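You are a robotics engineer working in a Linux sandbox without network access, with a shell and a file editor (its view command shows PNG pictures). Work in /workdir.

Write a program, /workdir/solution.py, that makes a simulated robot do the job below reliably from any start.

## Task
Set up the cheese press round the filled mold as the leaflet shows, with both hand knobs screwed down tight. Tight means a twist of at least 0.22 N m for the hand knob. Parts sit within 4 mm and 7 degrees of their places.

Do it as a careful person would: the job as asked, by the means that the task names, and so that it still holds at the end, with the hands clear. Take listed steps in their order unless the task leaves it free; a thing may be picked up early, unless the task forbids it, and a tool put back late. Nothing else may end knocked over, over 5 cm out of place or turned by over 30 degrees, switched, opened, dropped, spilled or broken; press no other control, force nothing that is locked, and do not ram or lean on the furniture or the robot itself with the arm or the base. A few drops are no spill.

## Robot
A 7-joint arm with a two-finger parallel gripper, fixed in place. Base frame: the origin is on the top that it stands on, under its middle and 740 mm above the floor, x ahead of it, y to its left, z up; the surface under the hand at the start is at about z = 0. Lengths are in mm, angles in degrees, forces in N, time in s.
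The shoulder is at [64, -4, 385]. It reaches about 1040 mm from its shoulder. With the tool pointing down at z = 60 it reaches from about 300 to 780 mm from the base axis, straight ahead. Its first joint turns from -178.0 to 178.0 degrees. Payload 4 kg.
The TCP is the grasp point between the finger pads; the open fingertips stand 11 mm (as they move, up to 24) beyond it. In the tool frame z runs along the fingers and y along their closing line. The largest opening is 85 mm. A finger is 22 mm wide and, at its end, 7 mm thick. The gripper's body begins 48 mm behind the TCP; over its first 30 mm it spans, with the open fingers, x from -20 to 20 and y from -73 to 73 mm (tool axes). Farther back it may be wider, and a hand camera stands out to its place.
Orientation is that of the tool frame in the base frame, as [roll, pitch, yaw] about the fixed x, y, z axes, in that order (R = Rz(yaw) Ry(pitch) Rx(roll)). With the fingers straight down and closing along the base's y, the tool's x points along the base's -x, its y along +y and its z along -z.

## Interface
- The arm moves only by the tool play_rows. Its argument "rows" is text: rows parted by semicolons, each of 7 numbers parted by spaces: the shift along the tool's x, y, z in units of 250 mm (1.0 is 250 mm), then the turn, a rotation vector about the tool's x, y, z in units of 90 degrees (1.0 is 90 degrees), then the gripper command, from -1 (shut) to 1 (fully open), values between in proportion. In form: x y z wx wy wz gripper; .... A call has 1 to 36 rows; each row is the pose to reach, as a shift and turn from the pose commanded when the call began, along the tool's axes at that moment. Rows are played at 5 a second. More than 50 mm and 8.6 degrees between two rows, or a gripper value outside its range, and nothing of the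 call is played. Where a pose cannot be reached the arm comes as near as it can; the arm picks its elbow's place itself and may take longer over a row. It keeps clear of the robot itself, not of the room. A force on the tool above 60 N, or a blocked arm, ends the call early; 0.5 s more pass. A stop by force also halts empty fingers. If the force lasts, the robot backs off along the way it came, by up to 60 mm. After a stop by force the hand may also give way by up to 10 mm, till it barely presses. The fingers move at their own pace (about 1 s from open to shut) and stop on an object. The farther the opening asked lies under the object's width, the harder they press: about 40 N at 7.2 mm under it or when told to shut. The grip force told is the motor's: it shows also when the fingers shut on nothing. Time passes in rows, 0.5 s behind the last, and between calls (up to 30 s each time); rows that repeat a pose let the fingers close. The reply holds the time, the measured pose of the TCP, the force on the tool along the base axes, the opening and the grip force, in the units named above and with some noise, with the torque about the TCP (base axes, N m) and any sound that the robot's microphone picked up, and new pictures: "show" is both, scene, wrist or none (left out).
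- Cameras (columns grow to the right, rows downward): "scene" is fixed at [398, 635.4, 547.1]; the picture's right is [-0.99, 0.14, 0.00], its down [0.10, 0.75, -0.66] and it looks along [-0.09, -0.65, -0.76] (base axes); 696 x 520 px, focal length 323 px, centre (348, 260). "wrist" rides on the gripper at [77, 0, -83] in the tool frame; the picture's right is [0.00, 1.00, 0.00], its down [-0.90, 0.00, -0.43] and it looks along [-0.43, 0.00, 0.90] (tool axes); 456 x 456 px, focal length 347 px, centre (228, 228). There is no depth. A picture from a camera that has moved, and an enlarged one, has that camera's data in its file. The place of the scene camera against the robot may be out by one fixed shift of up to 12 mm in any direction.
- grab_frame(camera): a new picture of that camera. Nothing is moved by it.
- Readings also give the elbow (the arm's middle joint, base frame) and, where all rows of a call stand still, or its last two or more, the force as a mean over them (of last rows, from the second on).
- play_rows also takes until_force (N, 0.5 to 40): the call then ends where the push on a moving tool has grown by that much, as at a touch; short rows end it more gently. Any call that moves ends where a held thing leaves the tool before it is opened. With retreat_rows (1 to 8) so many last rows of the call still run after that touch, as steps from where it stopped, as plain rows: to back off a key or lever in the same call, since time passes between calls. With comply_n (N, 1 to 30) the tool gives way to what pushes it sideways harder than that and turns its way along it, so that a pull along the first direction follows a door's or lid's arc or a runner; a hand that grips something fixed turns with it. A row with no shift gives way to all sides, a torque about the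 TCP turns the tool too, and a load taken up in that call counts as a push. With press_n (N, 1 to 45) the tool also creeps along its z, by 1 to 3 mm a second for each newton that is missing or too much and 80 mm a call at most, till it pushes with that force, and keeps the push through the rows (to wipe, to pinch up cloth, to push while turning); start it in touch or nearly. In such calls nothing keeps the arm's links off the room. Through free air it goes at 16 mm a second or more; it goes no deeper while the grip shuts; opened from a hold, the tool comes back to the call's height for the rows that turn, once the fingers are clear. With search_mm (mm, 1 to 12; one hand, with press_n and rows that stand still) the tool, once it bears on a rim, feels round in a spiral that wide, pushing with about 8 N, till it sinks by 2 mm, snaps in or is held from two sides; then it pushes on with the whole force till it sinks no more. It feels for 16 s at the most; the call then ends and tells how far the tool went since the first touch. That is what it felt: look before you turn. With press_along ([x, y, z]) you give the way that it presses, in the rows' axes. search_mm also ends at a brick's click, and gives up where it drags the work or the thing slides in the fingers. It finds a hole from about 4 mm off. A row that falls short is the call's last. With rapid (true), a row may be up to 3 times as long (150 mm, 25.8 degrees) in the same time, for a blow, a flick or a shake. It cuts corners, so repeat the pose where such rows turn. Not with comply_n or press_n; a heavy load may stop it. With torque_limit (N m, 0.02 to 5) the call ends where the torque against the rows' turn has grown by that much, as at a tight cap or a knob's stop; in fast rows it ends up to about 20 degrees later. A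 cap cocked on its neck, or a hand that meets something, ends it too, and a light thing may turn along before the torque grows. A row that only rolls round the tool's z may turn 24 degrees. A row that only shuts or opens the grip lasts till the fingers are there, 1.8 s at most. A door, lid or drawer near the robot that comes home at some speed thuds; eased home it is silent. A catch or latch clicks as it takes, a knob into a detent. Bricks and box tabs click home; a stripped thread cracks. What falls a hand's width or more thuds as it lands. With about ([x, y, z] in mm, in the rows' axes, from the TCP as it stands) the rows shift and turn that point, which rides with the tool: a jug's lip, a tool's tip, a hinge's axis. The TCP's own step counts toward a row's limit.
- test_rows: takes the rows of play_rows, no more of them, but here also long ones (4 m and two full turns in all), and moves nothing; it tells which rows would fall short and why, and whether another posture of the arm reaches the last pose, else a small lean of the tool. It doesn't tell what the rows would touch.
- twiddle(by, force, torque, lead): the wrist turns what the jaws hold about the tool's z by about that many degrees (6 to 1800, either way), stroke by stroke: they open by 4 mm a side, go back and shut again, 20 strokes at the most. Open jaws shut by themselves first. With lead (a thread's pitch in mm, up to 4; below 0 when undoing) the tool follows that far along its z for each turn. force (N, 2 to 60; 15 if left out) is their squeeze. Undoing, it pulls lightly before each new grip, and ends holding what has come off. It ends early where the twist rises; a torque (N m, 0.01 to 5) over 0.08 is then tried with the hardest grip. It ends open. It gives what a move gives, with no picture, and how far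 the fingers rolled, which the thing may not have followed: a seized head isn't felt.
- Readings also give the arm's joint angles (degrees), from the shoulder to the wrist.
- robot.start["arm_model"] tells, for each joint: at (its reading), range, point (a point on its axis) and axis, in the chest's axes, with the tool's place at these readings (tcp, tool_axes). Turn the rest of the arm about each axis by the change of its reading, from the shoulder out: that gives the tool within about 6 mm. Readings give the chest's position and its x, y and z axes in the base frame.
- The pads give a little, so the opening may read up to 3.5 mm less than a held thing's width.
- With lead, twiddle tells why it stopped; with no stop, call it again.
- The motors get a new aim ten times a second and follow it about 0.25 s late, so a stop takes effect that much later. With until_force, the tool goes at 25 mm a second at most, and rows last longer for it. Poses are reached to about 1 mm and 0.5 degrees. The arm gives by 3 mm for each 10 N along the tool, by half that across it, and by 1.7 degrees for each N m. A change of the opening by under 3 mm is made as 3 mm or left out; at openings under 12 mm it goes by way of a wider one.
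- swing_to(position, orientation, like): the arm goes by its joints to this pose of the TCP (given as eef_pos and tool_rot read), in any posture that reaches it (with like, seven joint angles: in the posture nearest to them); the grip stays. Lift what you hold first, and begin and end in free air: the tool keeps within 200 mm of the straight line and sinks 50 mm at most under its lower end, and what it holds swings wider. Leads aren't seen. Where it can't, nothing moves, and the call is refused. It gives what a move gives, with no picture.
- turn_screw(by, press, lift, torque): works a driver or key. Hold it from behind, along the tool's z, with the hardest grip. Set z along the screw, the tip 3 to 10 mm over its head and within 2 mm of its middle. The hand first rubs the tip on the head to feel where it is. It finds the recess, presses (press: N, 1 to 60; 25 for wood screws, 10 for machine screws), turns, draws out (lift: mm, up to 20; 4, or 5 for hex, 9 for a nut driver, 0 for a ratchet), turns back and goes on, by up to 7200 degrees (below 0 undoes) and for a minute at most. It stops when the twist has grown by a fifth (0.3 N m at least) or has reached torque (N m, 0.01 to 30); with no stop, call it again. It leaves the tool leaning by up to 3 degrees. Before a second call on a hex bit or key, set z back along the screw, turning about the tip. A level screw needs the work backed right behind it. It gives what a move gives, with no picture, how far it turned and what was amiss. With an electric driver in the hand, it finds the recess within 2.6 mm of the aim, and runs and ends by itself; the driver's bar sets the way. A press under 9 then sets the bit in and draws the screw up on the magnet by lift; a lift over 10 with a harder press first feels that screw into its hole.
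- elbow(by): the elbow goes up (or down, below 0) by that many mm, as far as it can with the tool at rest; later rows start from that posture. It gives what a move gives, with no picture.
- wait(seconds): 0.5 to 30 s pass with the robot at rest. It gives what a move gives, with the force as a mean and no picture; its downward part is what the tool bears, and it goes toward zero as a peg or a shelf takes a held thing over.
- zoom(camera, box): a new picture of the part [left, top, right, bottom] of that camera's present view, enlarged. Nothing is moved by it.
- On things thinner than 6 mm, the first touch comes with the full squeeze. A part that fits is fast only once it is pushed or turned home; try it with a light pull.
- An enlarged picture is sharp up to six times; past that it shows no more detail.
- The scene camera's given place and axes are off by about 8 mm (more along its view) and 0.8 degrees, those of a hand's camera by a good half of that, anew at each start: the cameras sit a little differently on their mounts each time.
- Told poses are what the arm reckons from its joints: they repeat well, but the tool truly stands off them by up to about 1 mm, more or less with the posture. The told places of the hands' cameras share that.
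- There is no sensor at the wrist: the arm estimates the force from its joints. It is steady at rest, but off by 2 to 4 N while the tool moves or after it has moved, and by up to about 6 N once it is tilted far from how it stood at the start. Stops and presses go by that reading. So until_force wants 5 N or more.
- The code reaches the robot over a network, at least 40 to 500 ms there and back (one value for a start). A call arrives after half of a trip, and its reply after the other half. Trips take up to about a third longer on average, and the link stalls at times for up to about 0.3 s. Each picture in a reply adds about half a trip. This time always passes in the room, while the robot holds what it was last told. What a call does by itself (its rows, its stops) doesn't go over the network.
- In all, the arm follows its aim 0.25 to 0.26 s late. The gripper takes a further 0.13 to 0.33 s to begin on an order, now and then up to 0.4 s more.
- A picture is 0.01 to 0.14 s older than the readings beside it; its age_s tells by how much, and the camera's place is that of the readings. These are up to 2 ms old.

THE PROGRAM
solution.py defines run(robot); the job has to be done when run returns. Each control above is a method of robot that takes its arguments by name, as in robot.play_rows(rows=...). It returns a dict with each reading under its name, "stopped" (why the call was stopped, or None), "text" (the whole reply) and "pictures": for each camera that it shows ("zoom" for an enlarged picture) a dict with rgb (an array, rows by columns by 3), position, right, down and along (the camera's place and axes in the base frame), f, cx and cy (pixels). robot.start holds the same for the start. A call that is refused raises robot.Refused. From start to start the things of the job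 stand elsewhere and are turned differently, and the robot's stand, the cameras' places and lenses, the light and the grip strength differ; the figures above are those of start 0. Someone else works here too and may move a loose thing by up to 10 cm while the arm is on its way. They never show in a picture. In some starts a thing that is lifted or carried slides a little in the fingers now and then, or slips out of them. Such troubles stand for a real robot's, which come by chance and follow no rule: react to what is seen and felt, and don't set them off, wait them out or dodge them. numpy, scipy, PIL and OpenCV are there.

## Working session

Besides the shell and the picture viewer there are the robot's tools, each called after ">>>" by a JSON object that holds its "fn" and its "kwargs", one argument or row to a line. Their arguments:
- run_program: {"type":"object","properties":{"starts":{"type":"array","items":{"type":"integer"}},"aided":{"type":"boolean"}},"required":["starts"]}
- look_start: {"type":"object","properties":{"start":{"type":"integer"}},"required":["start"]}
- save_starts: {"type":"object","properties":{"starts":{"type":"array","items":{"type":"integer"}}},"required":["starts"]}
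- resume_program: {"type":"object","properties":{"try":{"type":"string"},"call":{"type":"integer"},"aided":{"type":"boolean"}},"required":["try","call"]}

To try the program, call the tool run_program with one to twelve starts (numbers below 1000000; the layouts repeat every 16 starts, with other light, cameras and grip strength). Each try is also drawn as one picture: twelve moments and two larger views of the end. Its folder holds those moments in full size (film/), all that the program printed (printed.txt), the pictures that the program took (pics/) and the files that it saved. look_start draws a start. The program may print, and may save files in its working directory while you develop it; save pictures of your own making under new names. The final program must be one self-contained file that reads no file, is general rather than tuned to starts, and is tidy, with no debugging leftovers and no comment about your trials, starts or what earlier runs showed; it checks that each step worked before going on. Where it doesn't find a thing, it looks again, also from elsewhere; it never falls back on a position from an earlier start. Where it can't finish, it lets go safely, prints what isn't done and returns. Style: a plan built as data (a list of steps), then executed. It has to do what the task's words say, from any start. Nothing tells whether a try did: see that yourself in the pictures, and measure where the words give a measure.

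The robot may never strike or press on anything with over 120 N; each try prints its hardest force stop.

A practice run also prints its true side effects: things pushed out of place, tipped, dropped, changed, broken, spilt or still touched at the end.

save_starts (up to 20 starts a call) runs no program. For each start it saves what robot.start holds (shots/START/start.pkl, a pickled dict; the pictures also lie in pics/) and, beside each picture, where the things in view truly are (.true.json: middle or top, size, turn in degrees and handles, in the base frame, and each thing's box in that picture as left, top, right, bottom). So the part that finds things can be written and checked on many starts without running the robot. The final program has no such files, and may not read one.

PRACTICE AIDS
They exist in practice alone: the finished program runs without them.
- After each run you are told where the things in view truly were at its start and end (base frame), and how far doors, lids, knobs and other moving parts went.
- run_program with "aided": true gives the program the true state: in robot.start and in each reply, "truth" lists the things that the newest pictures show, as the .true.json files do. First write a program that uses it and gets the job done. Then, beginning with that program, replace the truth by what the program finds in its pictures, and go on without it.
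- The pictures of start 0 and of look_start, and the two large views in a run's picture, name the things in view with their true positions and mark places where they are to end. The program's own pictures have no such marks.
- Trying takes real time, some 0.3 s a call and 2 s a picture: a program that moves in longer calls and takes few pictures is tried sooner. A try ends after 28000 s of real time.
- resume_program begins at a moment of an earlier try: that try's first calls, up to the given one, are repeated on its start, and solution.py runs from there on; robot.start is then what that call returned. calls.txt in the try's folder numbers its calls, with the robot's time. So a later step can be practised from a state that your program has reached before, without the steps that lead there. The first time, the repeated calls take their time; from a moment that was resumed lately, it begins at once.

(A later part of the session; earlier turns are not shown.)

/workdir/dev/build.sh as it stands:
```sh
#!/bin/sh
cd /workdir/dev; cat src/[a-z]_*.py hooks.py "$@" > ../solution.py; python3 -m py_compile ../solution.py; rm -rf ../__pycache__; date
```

View /workdir/runs/029_start152/film.png

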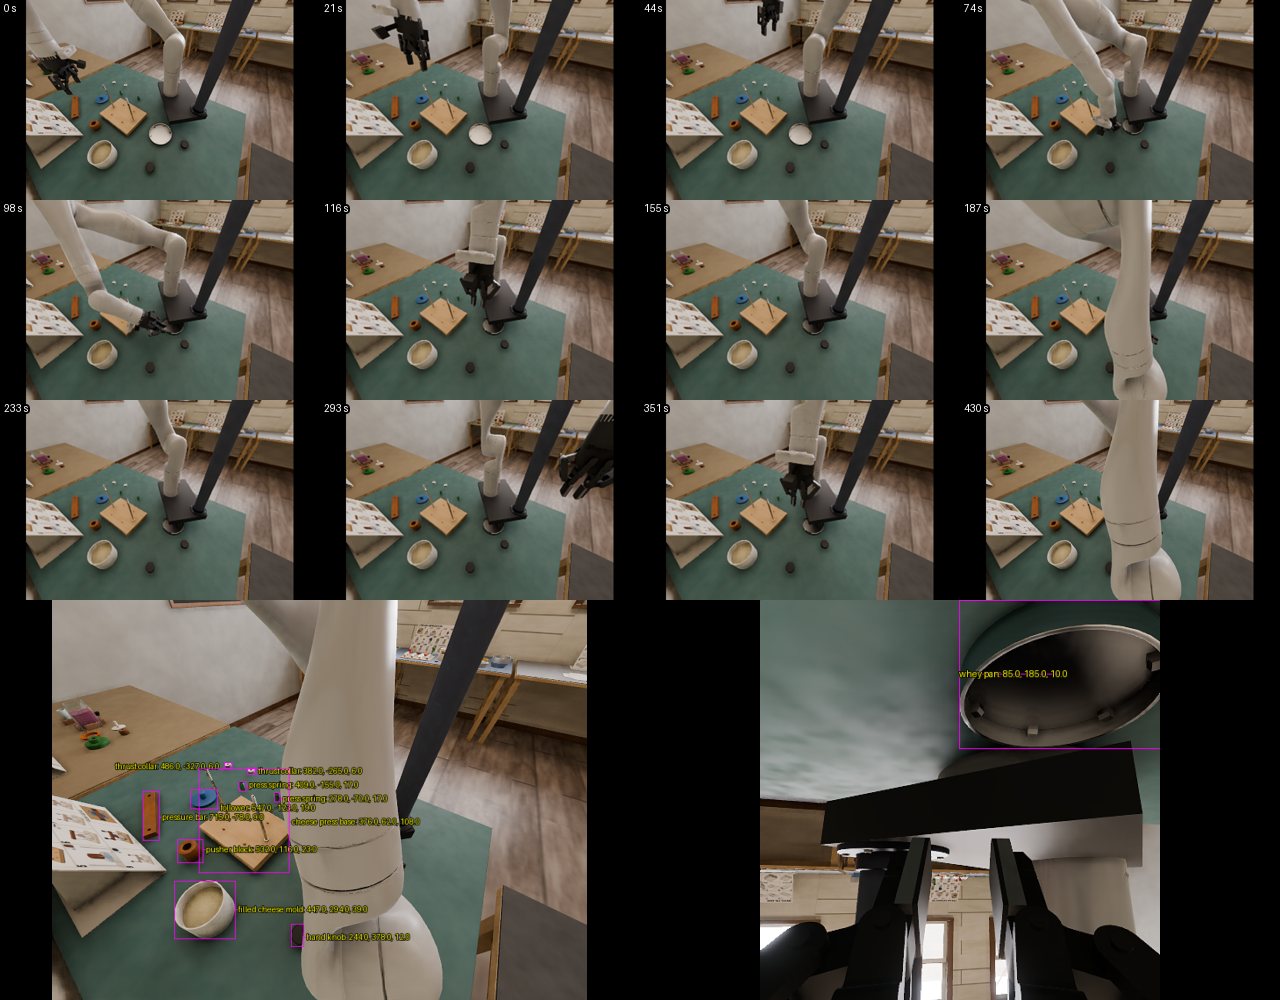

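View /workdir/runs/029_start160/film.png

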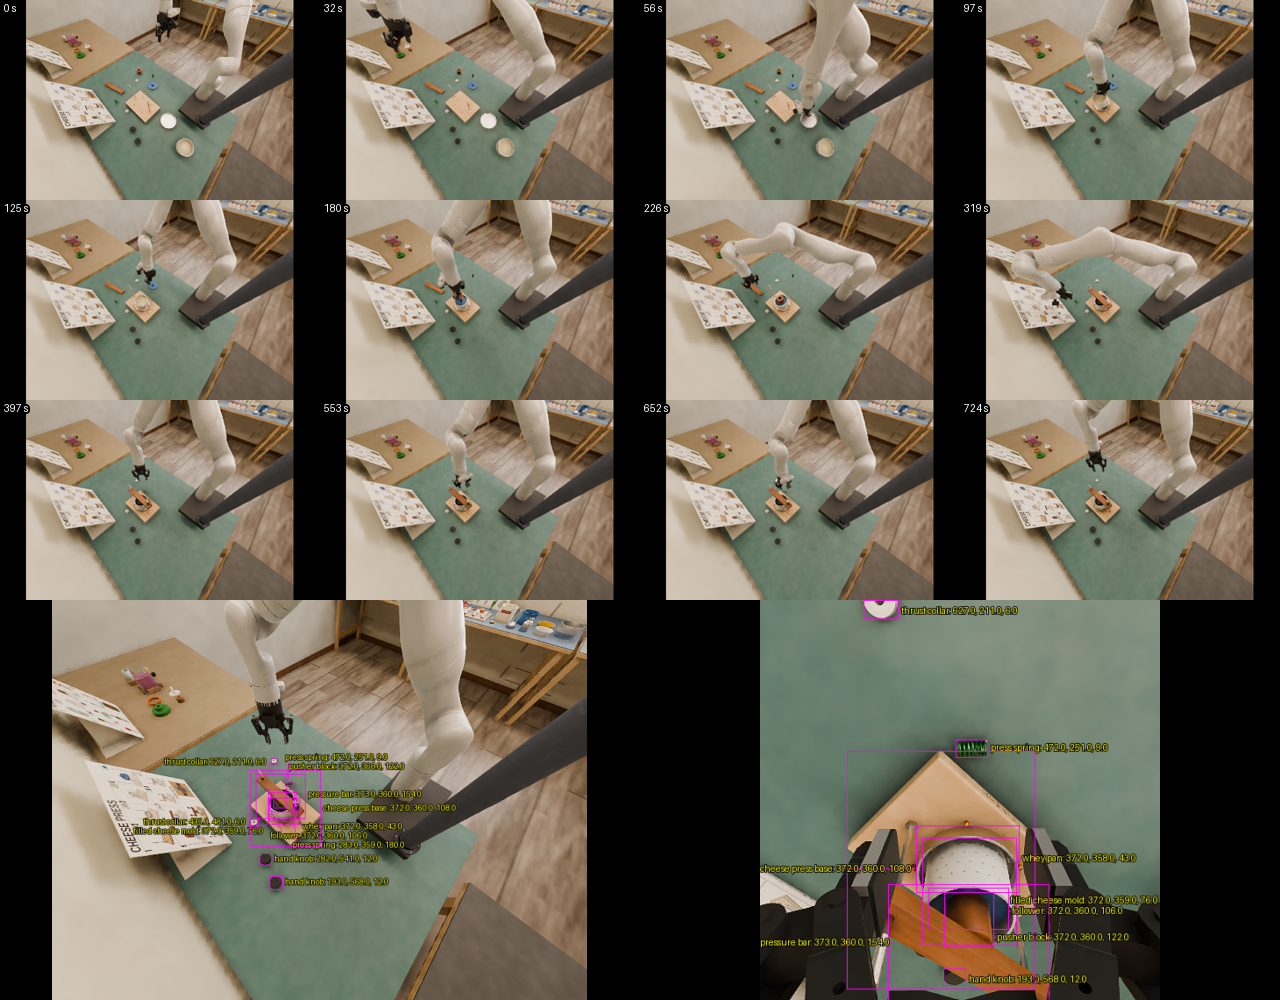

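```bash
cd /workdir/dev; cmp <(cat src/[a-z]_*.py | grep -v '^ *note(') ../solution.py && echo same; ls ../runs/029_start152 ../runs/029_start152/pics | head -30; cat hooks.py
```

```text
same
../runs/029_start152:
calls.txt
film
film.png
pics
printed.txt
solution.py

../runs/029_start152/pics:
000_scene.json
000_scene.png
000_wrist.json
000_wrist.png
001_scene.json
001_scene.png
005_wrist.json
005_wrist.png
009_wrist.json
009_wrist.png
012_wrist.json
012_wrist.png
016_wrist.json
016_wrist.png
019_wrist.json
019_wrist.png
023_wrist.json
023_wrist.png
027_wrist.json
027_wrist.png
031_wrist.json

# ---- development hooks
import pickle as _pk, time as _time, traceback as _tb
from PIL import Image as _Im
np.set_printoptions(precision=2, suppress=True, linewidth=220)
_D = dict(n=0, t=0, calls=0, rec=[], log=open('calls.log', 'w'))
_N = open('notes.log', 'w')
def note(*a):
    print('[%.0f c%d p%d]' % (_D['t'], _D['calls'], _D['n']), *[round(float(x), 2) if isinstance(x, (float, np.floating)) else x for x in a], file=_N, flush=True)
class _Spy:
    def __init__(s, r): s._r = r; s.start = r.start; s.Refused = r.Refused
    def __getattr__(s, n):
        def f(**k):
            try: r = getattr(s._r, n)(**k)
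            except s.Refused as e: note('REFUSED', n, str(e)[:200]); raise
            _D['calls'] += 1; _D['t'] = r.get('time', _D['t'])
            extra = [l for l in r['text'].split('\n') if l.split(':')[0] not in ('time','eef_pos','tool_rot','contact_force','ft_torque','gripper_width','finger_force','joint angles','elbow','chest position','chest axes',"joints allow a turn about the tool's z of")]
            print(_D['calls'], n, {a: (b if a != 'rows' else b.count(';') + 1) for a, b in k.items()}, *[r.get(x) for x in ('time','eef_pos','tool_rot','contact_force','ft_torque','gripper_width','finger_force','joint angles')], extra, file=_D['log'], flush=True)
            if n == 'play_rows' and [e for e in extra if 'as much as was asked' not in e and 'mean force' not in e]: note('   !', [e[:130] for e in extra])
            if n == 'test_rows' and 'every row' not in r['text']: note('   test', r['text'][r['text'].find('('):][:130])
            for c, p in r['pictures'].items(): _D['n'] += 1; _D['pic'] = p; _D['truth'] = r.get('truth')
            return r
        return f
_look = Worker.look
def _spy_look(self, *a, **k):
    v = _look(self, *a, **k); v.n = _D['n']; v.raw = _D['pic']['rgb']; v.ov = v.raw.copy()
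    import sys
    _D['rec'].append(dict(n=v.n, camera=v.camera, truth=_D.get('truth'), pic={a: b for a, b in _D['pic'].items() if a != 'rgb'}, mount=self.mount, tool=v.tool, width=self.arm.width, by=sys._getframe(1).f_code.co_name + '/' + sys._getframe(2).f_code.co_name, board=self.room.board, leaflet=self.room.leaflet, held=self.held and (self.held.kind.name, self.held.pose.copy()), loose=[(t.kind.name, t.pose.copy()) for t in self.room.loose], fitted=[(t.kind.name, t.pose.copy()) for t in self.room.fitted]))
    _D.setdefault('views', []).append(v)
    for old in _D['views'][:-14]: _save(old)
    del _D['views'][:-14]
    return v
def _save(v):
    im = v.ov.copy(); edge = cv2.morphologyEx(np.uint8(v.clear > .5), cv2.MORPH_GRADIENT, np.ones((2, 2), np.uint8)) > 0; im[edge] = (255, 255, 0)
    cv2.putText(im, str(v.n), (8, 24), 0, .7, (255, 255, 255), 2); _Im.fromarray(im).save('v%03d.jpg' % v.n, quality=90)
Worker.look = _spy_look
_fit = fit
def fit(views, edges_of, *a, **k):
    r = _fit(views, edges_of, *a, **k)
    for v in views:
        if hasattr(v, 'ov'):
            if len(views) > 1: v.ov = v.raw.copy()
            e, px, _ = trace(v, edges_of, r[0], v.camera @ r[1])
            for u in px[e.seen & (sample(v.clear, px) > .5)]: cv2.circle(v.ov, tuple(int(c) for c in u * 16), 13, (255, 0, 255), -1, cv2.LINE_AA, 4)
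    if len(views) > 1: note('calib', r[2], origin(r[0]), bearing(r[0][:3, 0]), origin(r[1]), rotation_vector(r[1]))
    return r
_survey = Worker.survey
def _spy_survey(self, step=None):
    _survey(self); r = self.room
    note('survey', r.wall, origin(inverse(r.board) @ r.leaflet), [(t.kind.name[-6:], *origin(t.pose)[:2].round().astype(int).tolist(), round(float(t.score), 2)) for t in r.loose])
Worker.survey = _spy_survey
_co = Worker.carry_out
def _spy_co(self, step):
    T = lambda t: t and (t.kind.name, t.pose, t.score); r = self.room
    _pk.dump(dict(index=PLAN.index(step), arm={k: v for k, v in vars(self.arm).items() if k != 'robot'}, room=dict(vars(r), loose=[T(t) for t in r.loose], fitted=[T(t) for t in r.fitted]), held=T(self.held), rest={k: v for k, v in vars(self).items() if k not in ('robot', 'arm', 'room', 'held', 'overviews', 'grip', 'tumbled')}), open('state%03d.pkl' % _D['calls'], 'wb'))
    return _co(self, step)
Worker.carry_out = _spy_co
def resumed(robot, file):
    s = _pk.load(open(file, 'rb')); K = {k.name: k for k in PARTS}; T = lambda t: t and Thing(K[t[0]], t[1], t[2])
    w = Worker.__new__(Worker); w.robot = robot; w.arm = Arm.__new__(Arm); vars(w.arm).update(s['arm'], robot=robot); w.room = Room()
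    vars(w.room).update(s['room'], loose=[T(t) for t in s['room']['loose']], fitted=[T(t) for t in s['room']['fitted']]); vars(w).update(s['rest'], held=T(s['held']), overviews=[], grip=None, tumbled=set())
    return w, s['index']
_sb = Setback.__init__
def _spy_sb(self, *a): note('SETBACK', *a); _sb(self, *a)
Setback.__init__ = _spy_sb
_run = run
def run(robot):
    t0 = _time.process_time()
    try: _run(_Spy(robot))
    except Exception: print(_tb.format_exc()[-500:]); note('CRASH', _tb.format_exc()[-900:])
    finally:
        for v in _D.get('views', []): _save(v)
        _pk.dump(_D['rec'], open('rec.pkl', 'wb')); note('cpu', _time.process_time() - t0)
```

```bash
cd /workdir/dev && sh build.sh; cut -c1-200 ../runs/029_start152/calls.txt | sed -n 25,110p
```

```text
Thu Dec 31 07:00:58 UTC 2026
25 44.6 s grab_frame
26 47.2 s test_rows
27 51.8 s play_rows
28 52.1 s grab_frame
29 54.9 s test_rows
30 60.3 s play_rows
31 60.6 s grab_frame
32 63.7 s test_rows
33 68.3 s play_rows
34 68.6 s grab_frame
35 70.2 s play_rows
36 73.8 s play_rows
37 74.1 s grab_frame
38 76.4 s play_rows
39 78.2 s wait
40 78.5 s test_rows
41 80.5 s play_rows
42 80.8 s grab_frame
43 82.9 s wait
44 83.2 s test_rows
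45 86.3 s play_rows
46 86.6 s grab_frame
47 88.1 s test_rows
48 92.3 s play_rows
49 92.6 s grab_frame
50 93.3 s test_rows
51 97.7 s play_rows
52 97.9 s grab_frame
53 98.6 s test_rows
54 103.0 s play_rows
55 103.3 s grab_frame
56 105.4 s wait
57 107.6 s elbow
58 109.4 s wait
59 109.9 s test_rows
60 113.9 s play_rows
61 114.2 s grab_frame
62 115.7 s test_rows
63 119.9 s play_rows
64 120.2 s grab_frame
65 121.6 s test_rows
66 125.2 s play_rows
67 125.5 s grab_frame
68 127.0 s test_rows
69 130.6 s play_rows
70 131.0 s grab_frame
71 131.7 s test_rows
72 136.3 s play_rows
73 136.6 s grab_frame
74 137.4 s test_rows
75 142.8 s play_rows
76 143.1 s grab_frame
77 143.7 s test_rows
78 150.0 s play_rows
79 150.3 s grab_frame
80 151.1 s test_rows
81 155.1 s play_rows
82 155.4 s grab_frame
83 156.2 s test_rows
84 159.8 s play_rows
85 160.1 s grab_frame
86 160.9 s test_rows
87 164.1 s play_rows
88 164.5 s grab_frame
89 165.3 s test_rows
90 168.1 s play_rows
91 168.4 s grab_frame
92 169.2 s test_rows
93 176.4 s play_rows
94 176.8 s grab_frame
95 178.3 s test_rows
96 183.2 s play_rows
97 183.5 s grab_frame
98 185.5 s wait
99 187.4 s wait
100 187.9 s test_rows
101 191.8 s play_rows
102 192.2 s grab_frame
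103 193.6 s test_rows
104 197.8 s play_rows
105 198.1 s grab_frame
106 199.7 s test_rows
107 203.3 s play_rows
108 203.7 s grab_frame
109 205.1 s test_rows
110 208.8 s play_rows
```

>>> {"fn": "run_program", "kwargs": {
  "starts": [152,160]
}}

```text
start 152: the program ran to its end; ended at 969 s after 309 calls; force stops 0; side effects: none; picture: runs/030_start152/film.png
truly, at the start (base frame, mm): whey pan middle [169.0, 229.0, 10.0], turned 118.0 degrees; filled cheese mold middle [447.0, 294.0, 39.0], turned 76.0 degrees; follower middle [547.0, -123.0, 19.0], turned -174.0 degrees; pusher block middle [532.0, 116.0, 23.0], turned 58.0 degrees; pressure bar middle [715.0, -78.0, 9.0], turned 110.0 degrees; press spring middle [409.0, -155.0, 17.0], turned 98.0 degrees; thrust collar middle [382.0, -265.0, 6.0], turned -131.0 degrees; press spring middle [278.0, -70.0, 17.0], turned 162.0 degrees; thrust collar middle [486.0, -327.0, 6.0], turned -104.0 degrees; hand knob middle [59.0, 310.0, 12.0], turned 37.0 degrees; hand knob middle [244.0, 378.0, 12.0], turned 35.0 degrees; cheese press base middle [376.0, 62.0, 108.0], turned -45.0 degrees; cheese press leaflet middle [810.0, 76.0, 133.0], turned -45.0 degrees
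truly, at the end (base frame, mm): whey pan middle [375.0, 62.0, 43.0], turned 16.0 degrees; filled cheese mold middle [375.0, 62.0, 76.0], turned 1.0 degrees; follower middle [376.0, 62.0, 106.0], turned -145.0 degrees; pusher block middle [376.0, 62.0, 122.0], turned 42.0 degrees; pressure bar middle [375.0, 62.0, 154.0], turned 135.0 degrees; press spring middle [313.0, 125.0, 179.0], turned 147.0 degrees; thrust collar middle [312.0, 125.0, 202.0], turned -64.0 degrees; press spring middle [441.0, -2.0, 180.0], turned 179.0 degrees; thrust collar middle [440.0, -2.0, 202.0], turned -69.0 degrees; hand knob middle [313.0, 126.0, 219.0], turned -106.0 degrees; hand knob middle [440.0, -1.0, 219.0], turned 28.0 degrees; cheese press base middle [376.0, 62.0, 108.0], turned -45.0 degrees
The cheese press is set up and both hand knobs are tight.

start 160: the program ran to its end; ended at 949 s after 318 calls; force stops 0; side effects: none; picture: runs/030_start160/film.png
truly, at the start (base frame, mm): whey pan middle [131.0, 309.0, 10.0], turned 7.0 degrees; filled cheese mold middle [-65.0, 380.0, 39.0], turned -105.0 degrees; follower middle [464.0, 148.0, 19.0], turned 159.0 degrees; pusher block middle [691.0, 122.0, 23.0], turned -43.0 degrees; pressure bar middle [712.0, 418.0, 9.0], turned -166.0 degrees; press spring middle [569.0, 490.0, 17.0], turned 154.0 degrees; thrust collar middle [435.0, 481.0, 6.0], turned -13.0 degrees; press spring middle [548.0, 62.0, 17.0], turned -52.0 degrees; thrust collar middle [627.0, 211.0, 6.0], turned -150.0 degrees; hand knob middle [193.0, 568.0, 12.0], turned -84.0 degrees; hand knob middle [282.0, 541.0, 12.0], turned 30.0 degrees
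truly, at the end (base frame, mm): whey pan middle [372.0, 359.0, 43.0], turned -56.0 degrees; filled cheese mold middle [372.0, 359.0, 75.0], turned 150.0 degrees; follower middle [372.0, 360.0, 105.0], turned -174.0 degrees; pusher block middle [372.0, 360.0, 121.0], turned 1.0 degrees; pressure bar middle [372.0, 360.0, 153.0], turned 180.0 degrees; press spring middle [282.0, 361.0, 180.0], turned 168.0 degrees; press spring middle [462.0, 360.0, 179.0], turned -17.0 degrees; thrust collar middle [282.0, 361.0, 202.0], turned -116.0 degrees; hand knob middle [282.0, 360.0, 219.0], turned -103.0 degrees; hand knob middle [462.0, 360.0, 219.0], turned -113.0 degrees; cheese press base middle [372.0, 360.0, 108.0], turned 0.0 degrees
The cheese press is set up and both hand knobs are tight.
```

```bash
cd /workdir/runs/029_start160; awk '{printf "%s:%s:%s ", $1,$2,substr($4,1,6)} NR%12==0{print ""}' calls.txt | sed -n 11,40p; ls pics/*wrist.png | wc -l; ls ../030_start160/state*; grep STEP ../030_start160/notes.log; cat /workdir/dev/mont.py; cat /workdir/dev/x_steps.py
```

```text
121:205.2:play_r 122:207.2:play_r 123:207.6:test_r 124:209.2:play_r 125:210.9:wait 126:212.8:play_r 127:213.1:test_r 128:216.0:play_r 129:216.2:grab_f 130:218.7:test_r 131:223.7:play_r 132:223.9:grab_f 
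133:225.5:play_r 134:229.2:play_r 135:229.5:grab_f 136:231.5:play_r 137:233.4:play_r 138:233.8:test_r 139:241.5:play_r 140:243.0:play_r 141:243.3:grab_f 142:244.8:play_r 143:248.6:play_r 144:250.1:play_r 
145:252.3:play_r 146:252.6:test_r 147:254.4:play_r 148:254.6:grab_f 149:256.4:play_r 150:259.9:play_r 151:260.1:grab_f 152:262.0:play_r 153:263.9:play_r 154:264.2:test_r 155:270.0:play_r 156:270.2:grab_f 
157:272.4:play_r 158:273.5:play_r 159:274.6:play_r 160:275.8:play_r 161:282.3:play_r 162:283.8:play_r 163:285.9:play_r 164:286.2:grab_f 165:287.6:test_r 166:291.9:play_r 167:292.1:grab_f 168:294.5:play_r 
169:298.1:play_r 170:298.3:grab_f 171:300.1:play_r 172:302.1:play_r 173:302.4:test_r 174:305.6:play_r 175:307.3:wait 176:309.1:play_r 177:309.4:test_r 178:311.9:play_r 179:312.1:grab_f 180:313.7:test_r 
181:318.6:play_r 182:318.8:grab_f 183:319.3:test_r 184:325.7:play_r 185:325.9:grab_f 186:327.7:test_r 187:331.6:play_r 188:331.8:grab_f 189:334.2:play_r 190:337.8:play_r 191:338.0:grab_f 192:339.3:play_r 
193:341.2:play_r 194:343.1:play_r 195:343.4:test_r 196:348.6:play_r 197:348.8:grab_f 198:350.5:play_r 199:351.6:play_r 200:356.1:play_r 201:357.7:play_r 202:359.8:play_r 203:360.0:grab_f 204:360.7:test_r 
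205:365.6:play_r 206:365.8:grab_f 207:366.4:test_r 208:374.1:play_r 209:374.3:grab_f 210:376.9:wait 211:377.4:test_r 212:385.1:play_r 213:385.4:grab_f 214:385.9:test_r 215:393.6:play_r 216:393.9:grab_f 
217:396.4:wait 218:396.8:test_r 219:400.5:play_r 220:400.7:grab_f 221:402.2:test_r 222:404.6:play_r 223:404.8:grab_f 224:406.5:test_r 225:412.4:play_r 226:412.6:grab_f 227:413.2:test_r 228:420.3:play_r 
229:420.6:grab_f 230:423.2:wait 231:423.5:test_r 232:427.2:play_r 233:427.5:grab_f 234:429.2:test_r 235:432.9:play_r 236:433.1:grab_f 237:433.6:test_r 238:439.1:play_r 239:439.4:grab_f 240:442.0:wait 
241:442.3:test_r 242:445.9:play_r 243:446.1:grab_f 244:447.7:test_r 245:450.5:play_r 246:450.7:grab_f 247:452.3:test_r 248:455.8:play_r 249:456.1:grab_f 250:457.6:test_r 251:460.9:play_r 252:461.1:grab_f 
253:461.8:test_r 254:465.1:play_r 255:465.3:grab_f 256:465.8:test_r 257:468.9:play_r 258:469.2:grab_f 259:469.7:test_r 260:472.8:play_r 261:473.1:grab_f 262:473.6:test_r 263:479.6:play_r 264:479.8:grab_f 
265:480.3:test_r 266:483.0:play_r 267:483.2:grab_f 268:483.8:test_r 269:490.5:play_r 270:490.7:grab_f 271:491.3:test_r 272:494.0:play_r 273:494.2:grab_f 274:494.8:test_r 275:500.2:play_r 276:500.4:grab_f 
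277:502.1:test_r 278:505.4:play_r 279:505.6:grab_f 280:506.2:test_r 281:513.9:play_r 282:514.1:grab_f 283:516.8:wait 284:517.3:test_r 285:525.0:play_r 286:525.2:grab_f 287:525.8:test_r 288:533.6:play_r 
289:533.8:grab_f 290:536.4:wait 291:536.8:test_r 292:540.5:play_r 293:540.7:grab_f 294:542.3:test_r 295:544.7:play_r 296:544.9:grab_f 297:546.6:test_r 298:552.6:play_r 299:552.8:grab_f 300:553.3:test_r 
301:560.4:play_r 302:560.6:grab_f 303:563.2:wait 304:563.5:test_r 305:567.3:play_r 306:567.5:grab_f 307:568.8:test_r 308:571.3:play_r 309:571.5:grab_f 310:573.2:test_r 311:578.9:play_r 312:579.1:grab_f 
313:579.6:test_r 314:586.8:play_r 315:587.0:grab_f 316:589.5:wait 317:589.8:test_r 318:593.5:play_r 319:593.8:grab_f 320:595.2:test_r 321:597.6:play_r 322:597.8:grab_f 323:599.1:test_r 324:602.7:play_r 
325:602.9:grab_f 326:604.3:test_r 327:607.7:play_r 328:607.9:grab_f 329:608.5:test_r 330:611.8:play_r 331:612.0:grab_f 332:612.5:test_r 333:615.7:play_r 334:615.9:grab_f 335:616.4:test_r 336:619.5:play_r 
337:619.8:grab_f 338:620.3:test_r 339:626.2:play_r 340:626.5:grab_f 341:627.0:test_r 342:629.7:play_r 343:629.9:grab_f 344:630.4:test_r 345:637.1:play_r 346:637.4:grab_f 347:637.9:test_r 348:640.7:play_r 
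349:640.9:grab_f 350:641.5:test_r 351:646.8:play_r 352:647.0:grab_f 353:648.8:test_r 354:652.1:play_r 355:652.4:grab_f 356:652.8:test_r 357:660.6:play_r 358:660.8:grab_f 359:663.4:wait 360:663.9:test_r 
361:671.6:play_r 362:671.8:grab_f 363:672.4:test_r 364:680.1:play_r 365:680.4:grab_f 366:683.0:wait 367:683.3:test_r 368:687.1:play_r 369:687.3:grab_f 370:689.0:test_r 371:692.7:play_r 372:692.9:grab_f 
373:693.5:test_r 374:699.0:play_r 375:699.2:grab_f 376:701.9:wait 377:702.3:test_r 378:705.8:play_r 379:706.0:grab_f 380:707.8:test_r 381:711.5:play_r 382:711.7:grab_f 383:712.3:test_r 384:717.8:play_r 
385:718.0:grab_f 386:720.6:wait 387:723.7:play_r 104
../030_start160/state000.pkl
../030_start160/state016.pkl
../030_start160/state025.pkl
../030_start160/state063.pkl
../030_start160/state082.pkl
../030_start160/state099.pkl
../030_start160/state117.pkl
../030_start160/state152.pkl
../030_start160/state172.pkl
../030_start160/state189.pkl
../030_start160/state206.pkl
../030_start160/state223.pkl
../030_start160/state250.pkl
../030_start160/state278.pkl
../030_start160/state317.pkl
[0 c0 p0] STEP press base found
[23 c16 p6] STEP parts found
[41 c25 p9] STEP whey pan between the pins
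[105 c63 p17] STEP filled mold in the pan
[142 c82 p21] STEP follower on the curd
[171 c99 p25] STEP pusher block on the follower
[206 c117 p29] STEP pressure bar over both rods
[290 c152 p36] STEP spring on the first rod
[326 c172 p40] STEP spring on the second rod
[360 c189 p44] STEP thrust collar on the first rod
[390 c206 p48] STEP thrust collar on the second rod
[417 c223 p52] STEP hand knob screwed onto the first rod
[592 c250 p55] STEP hand knob screwed onto the second rod
[766 c278 p58] STEP both hand knobs tight
[945 c317 p63] STEP hand clear of the press
import sys
from PIL import Image
cols=int(sys.argv[1]); fs=sys.argv[2:]
ims=[Image.open(f).convert('RGB') for f in fs]
w=max(i.width for i in ims); h=max(i.height for i in ims)
m=Image.new('RGB',(w*cols,h*((len(ims)+cols-1)//cols)))
for k,i in enumerate(ims): m.paste(i,((k%cols)*w,(k//cols)*h))
m.save('/tmp/a.png')
def run(robot):
    arm = Arm(robot); rng = np.random.default_rng(1)
    for goal in (shift([360,119,300])@stance(15), shift([520,-150,300])@stance(-60)):
        arm.line(goal); cmd = None
        def rel(step, n=1, hold=1, **k):
            rows = '; '.join(' '.join('%.5f'%v for v in list(np.array(step[:3])/250*s)+list(np.array(step[3:])/90*s)+[1]) for s in list(np.arange(1,n+1)/n)+[1]*hold)
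            arm.read(robot.play_rows(rows=rows, **k))
        rel([0,0,0,0,0,0]); base = arm.pose.copy(); cmd = base.copy()
        print('base err', origin(inverse(goal)@base), rotation_vector(inverse(goal)@base))
        for step, n, hold, k in [([0,0,10,0,0,0],2,1,{}),([0,0,0,0,0,0],1,3,{}),([0,0,3,0,0,0],1,1,{}),([0,0,3,0,0,0],1,1,{}),([.5,0,0,0,0,0],1,1,{}),([.5,0,0,0,0,0],1,1,{}),([.5,0,0,0,0,0],1,1,{}),([-.5,0,0,0,0,0],1,1,{}),([-.5,0,0,0,0,0],1,1,{}),([-.5,0,0,0,0,0],1,1,{}),([0,.5,0,0,0,0],1,1,{}),([0,.5,0,0,0,0],1,1,{}),([0,-.5,0,0,0,0],1,1,{}),([0,-.5,0,0,0,0],1,1,{}),([0,0,0,0,0,0],1,1,{}),([0,0,0,0,.4,0],1,1,{}),([0,0,0,0,-.4,0],1,1,{}),([0,0,6,0,0,0],2,0,dict(until_force=7)),([0,0,6,0,0,0],2,0,dict(until_force=7)),([0,0,0,0,0,0],1,1,{}),([0,0,-28,0,0,0],3,1,{}),([0,0,0,0,0,0],1,4,{})]:
            rel(step, n, hold, **k); cmd = cmd @ nudge(np.array(step,float)); e = inverse(cmd) @ arm.pose
            print(step, origin(e).round(1), rotation_vector(e).round(1), arm.force)
```

```bash
cd /workdir/runs/029_start152/pics && python3 /workdir/dev/mont.py 4 031_wrist.png 034_wrist.png 037_wrist.png 042_wrist.png 046_wrist.png 049_wrist.png 052_wrist.png 055_wrist.png 061_wrist.png 064_wrist.png 094_wrist.png 097_wrist.png
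```

```text
Traceback (most recent call last):
  File "/workdir/dev/mont.py", line 4, in <module>
    ims=[Image.open(f).convert('RGB') for f in fs]
         ~~~~~~~~~~^^^
FileNotFoundError: [Errno 2] No such file or directory: '034_wrist.png'
```

View /tmp/a.png

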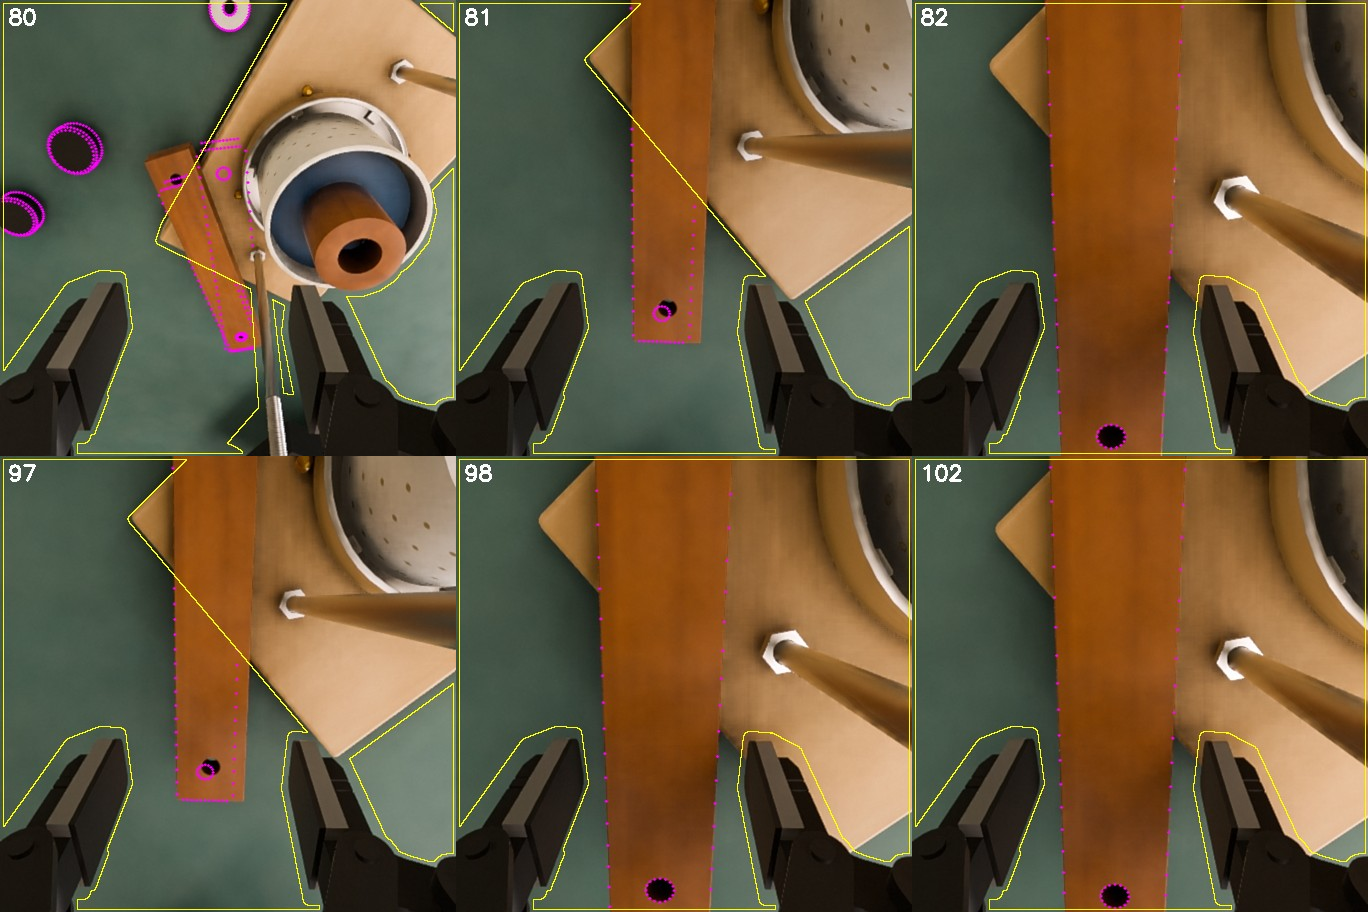

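```bash
cd /workdir/runs/029_start152/pics && ls *wrist.png | tr '\n' ' '; python3 /workdir/dev/mont.py 4 $(ls *wrist.png | sed -n 9,20p); echo; ls ../../029_start160/pics/*wrist.png | xargs -n1 basename | tr '\n' ' '
```

```text
000_wrist.png 005_wrist.png 009_wrist.png 012_wrist.png 016_wrist.png 019_wrist.png 023_wrist.png 027_wrist.png 031_wrist.png 035_wrist.png 039_wrist.png 043_wrist.png 047_wrist.png 053_wrist.png 058_wrist.png 062_wrist.png 066_wrist.png 070_wrist.png 077_wrist.png 081_wrist.png 085_wrist.png 088_wrist.png 092_wrist.png 095_wrist.png 099_wrist.png 103_wrist.png 106_wrist.png 110_wrist.png 113_wrist.png 117_wrist.png 120_wrist.png 126_wrist.png 130_wrist.png 133_wrist.png 137_wrist.png 140_wrist.png 144_wrist.png 147_wrist.png 151_wrist.png 154_wrist.png 157_wrist.png 161_wrist.png 164_wrist.png 168_wrist.png 173_wrist.png 177_wrist.png 180_wrist.png 183_wrist.png 187_wrist.png 190_wrist.png 193_wrist.png 197_wrist.png 200_wrist.png 203_wrist.png 206_wrist.png 210_wrist.png 213_wrist.png 218_wrist.png 222_wrist.png 225_wrist.png 228_wrist.png 232_wrist.png 235_wrist.png 238_wrist.png 241_wrist.png 245_wrist.png 248_wrist.png 251_wrist.png 255_wrist.png 258_wrist.png 
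000_wrist.png 005_wrist.png 008_wrist.png 012_wrist.png 016_wrist.png 019_wrist.png 023_wrist.png 027_wrist.png 031_wrist.png 035_wrist.png 039_wrist.png 047_wrist.png 057_wrist.png 061_wrist.png 065_wrist.png 071_wrist.png 078_wrist.png 082_wrist.png 085_wrist.png 097_wrist.png 101_wrist.png 104_wrist.png 110_wrist.png 118_wrist.png 121_wrist.png 125_wrist.png 131_wrist.png 139_wrist.png 142_wrist.png 145_wrist.png 157_wrist.png 160_wrist.png 164_wrist.png 171_wrist.png 179_wrist.png 182_wrist.png 188_wrist.png 197_wrist.png 200_wrist.png 203_wrist.png 213_wrist.png 217_wrist.png 220_wrist.png 223_wrist.png 227_wrist.png 233_wrist.png 240_wrist.png 243_wrist.png 246_wrist.png 251_wrist.png 254_wrist.png 259_wrist.png 262_wrist.png 265_wrist.png 269_wrist.png 273_wrist.png 276_wrist.png 279_wrist.png 284_wrist.png 287_wrist.png 290_wrist.png 293_wrist.png 296_wrist.png 299_wrist.png 303_wrist.png 306_wrist.png 309_wrist.png 312_wrist.png 315_wrist.png 319_wrist.png 322_wrist.png 325_wrist.png 330_wrist.png 333_wrist.png 337_wrist.png 340_wrist.png 343_wrist.png 347_wrist.png 351_wrist.png 354_wrist.png 357_wrist.png 361_wrist.png 365_wrist.png 368_wrist.png 371_wrist.png 374_wrist.png 377_wrist.png 380_wrist.png 384_wrist.png 387_wrist.png 390_wrist.png 393_wrist.png 396_wrist.png 399_wrist.png 402_wrist.png 406_wrist.png 410_wrist.png 413_wrist.png 418_wrist.png 421_wrist.png 424_wrist.png 428_wrist.png 431_wrist.png 434_wrist.png 
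```

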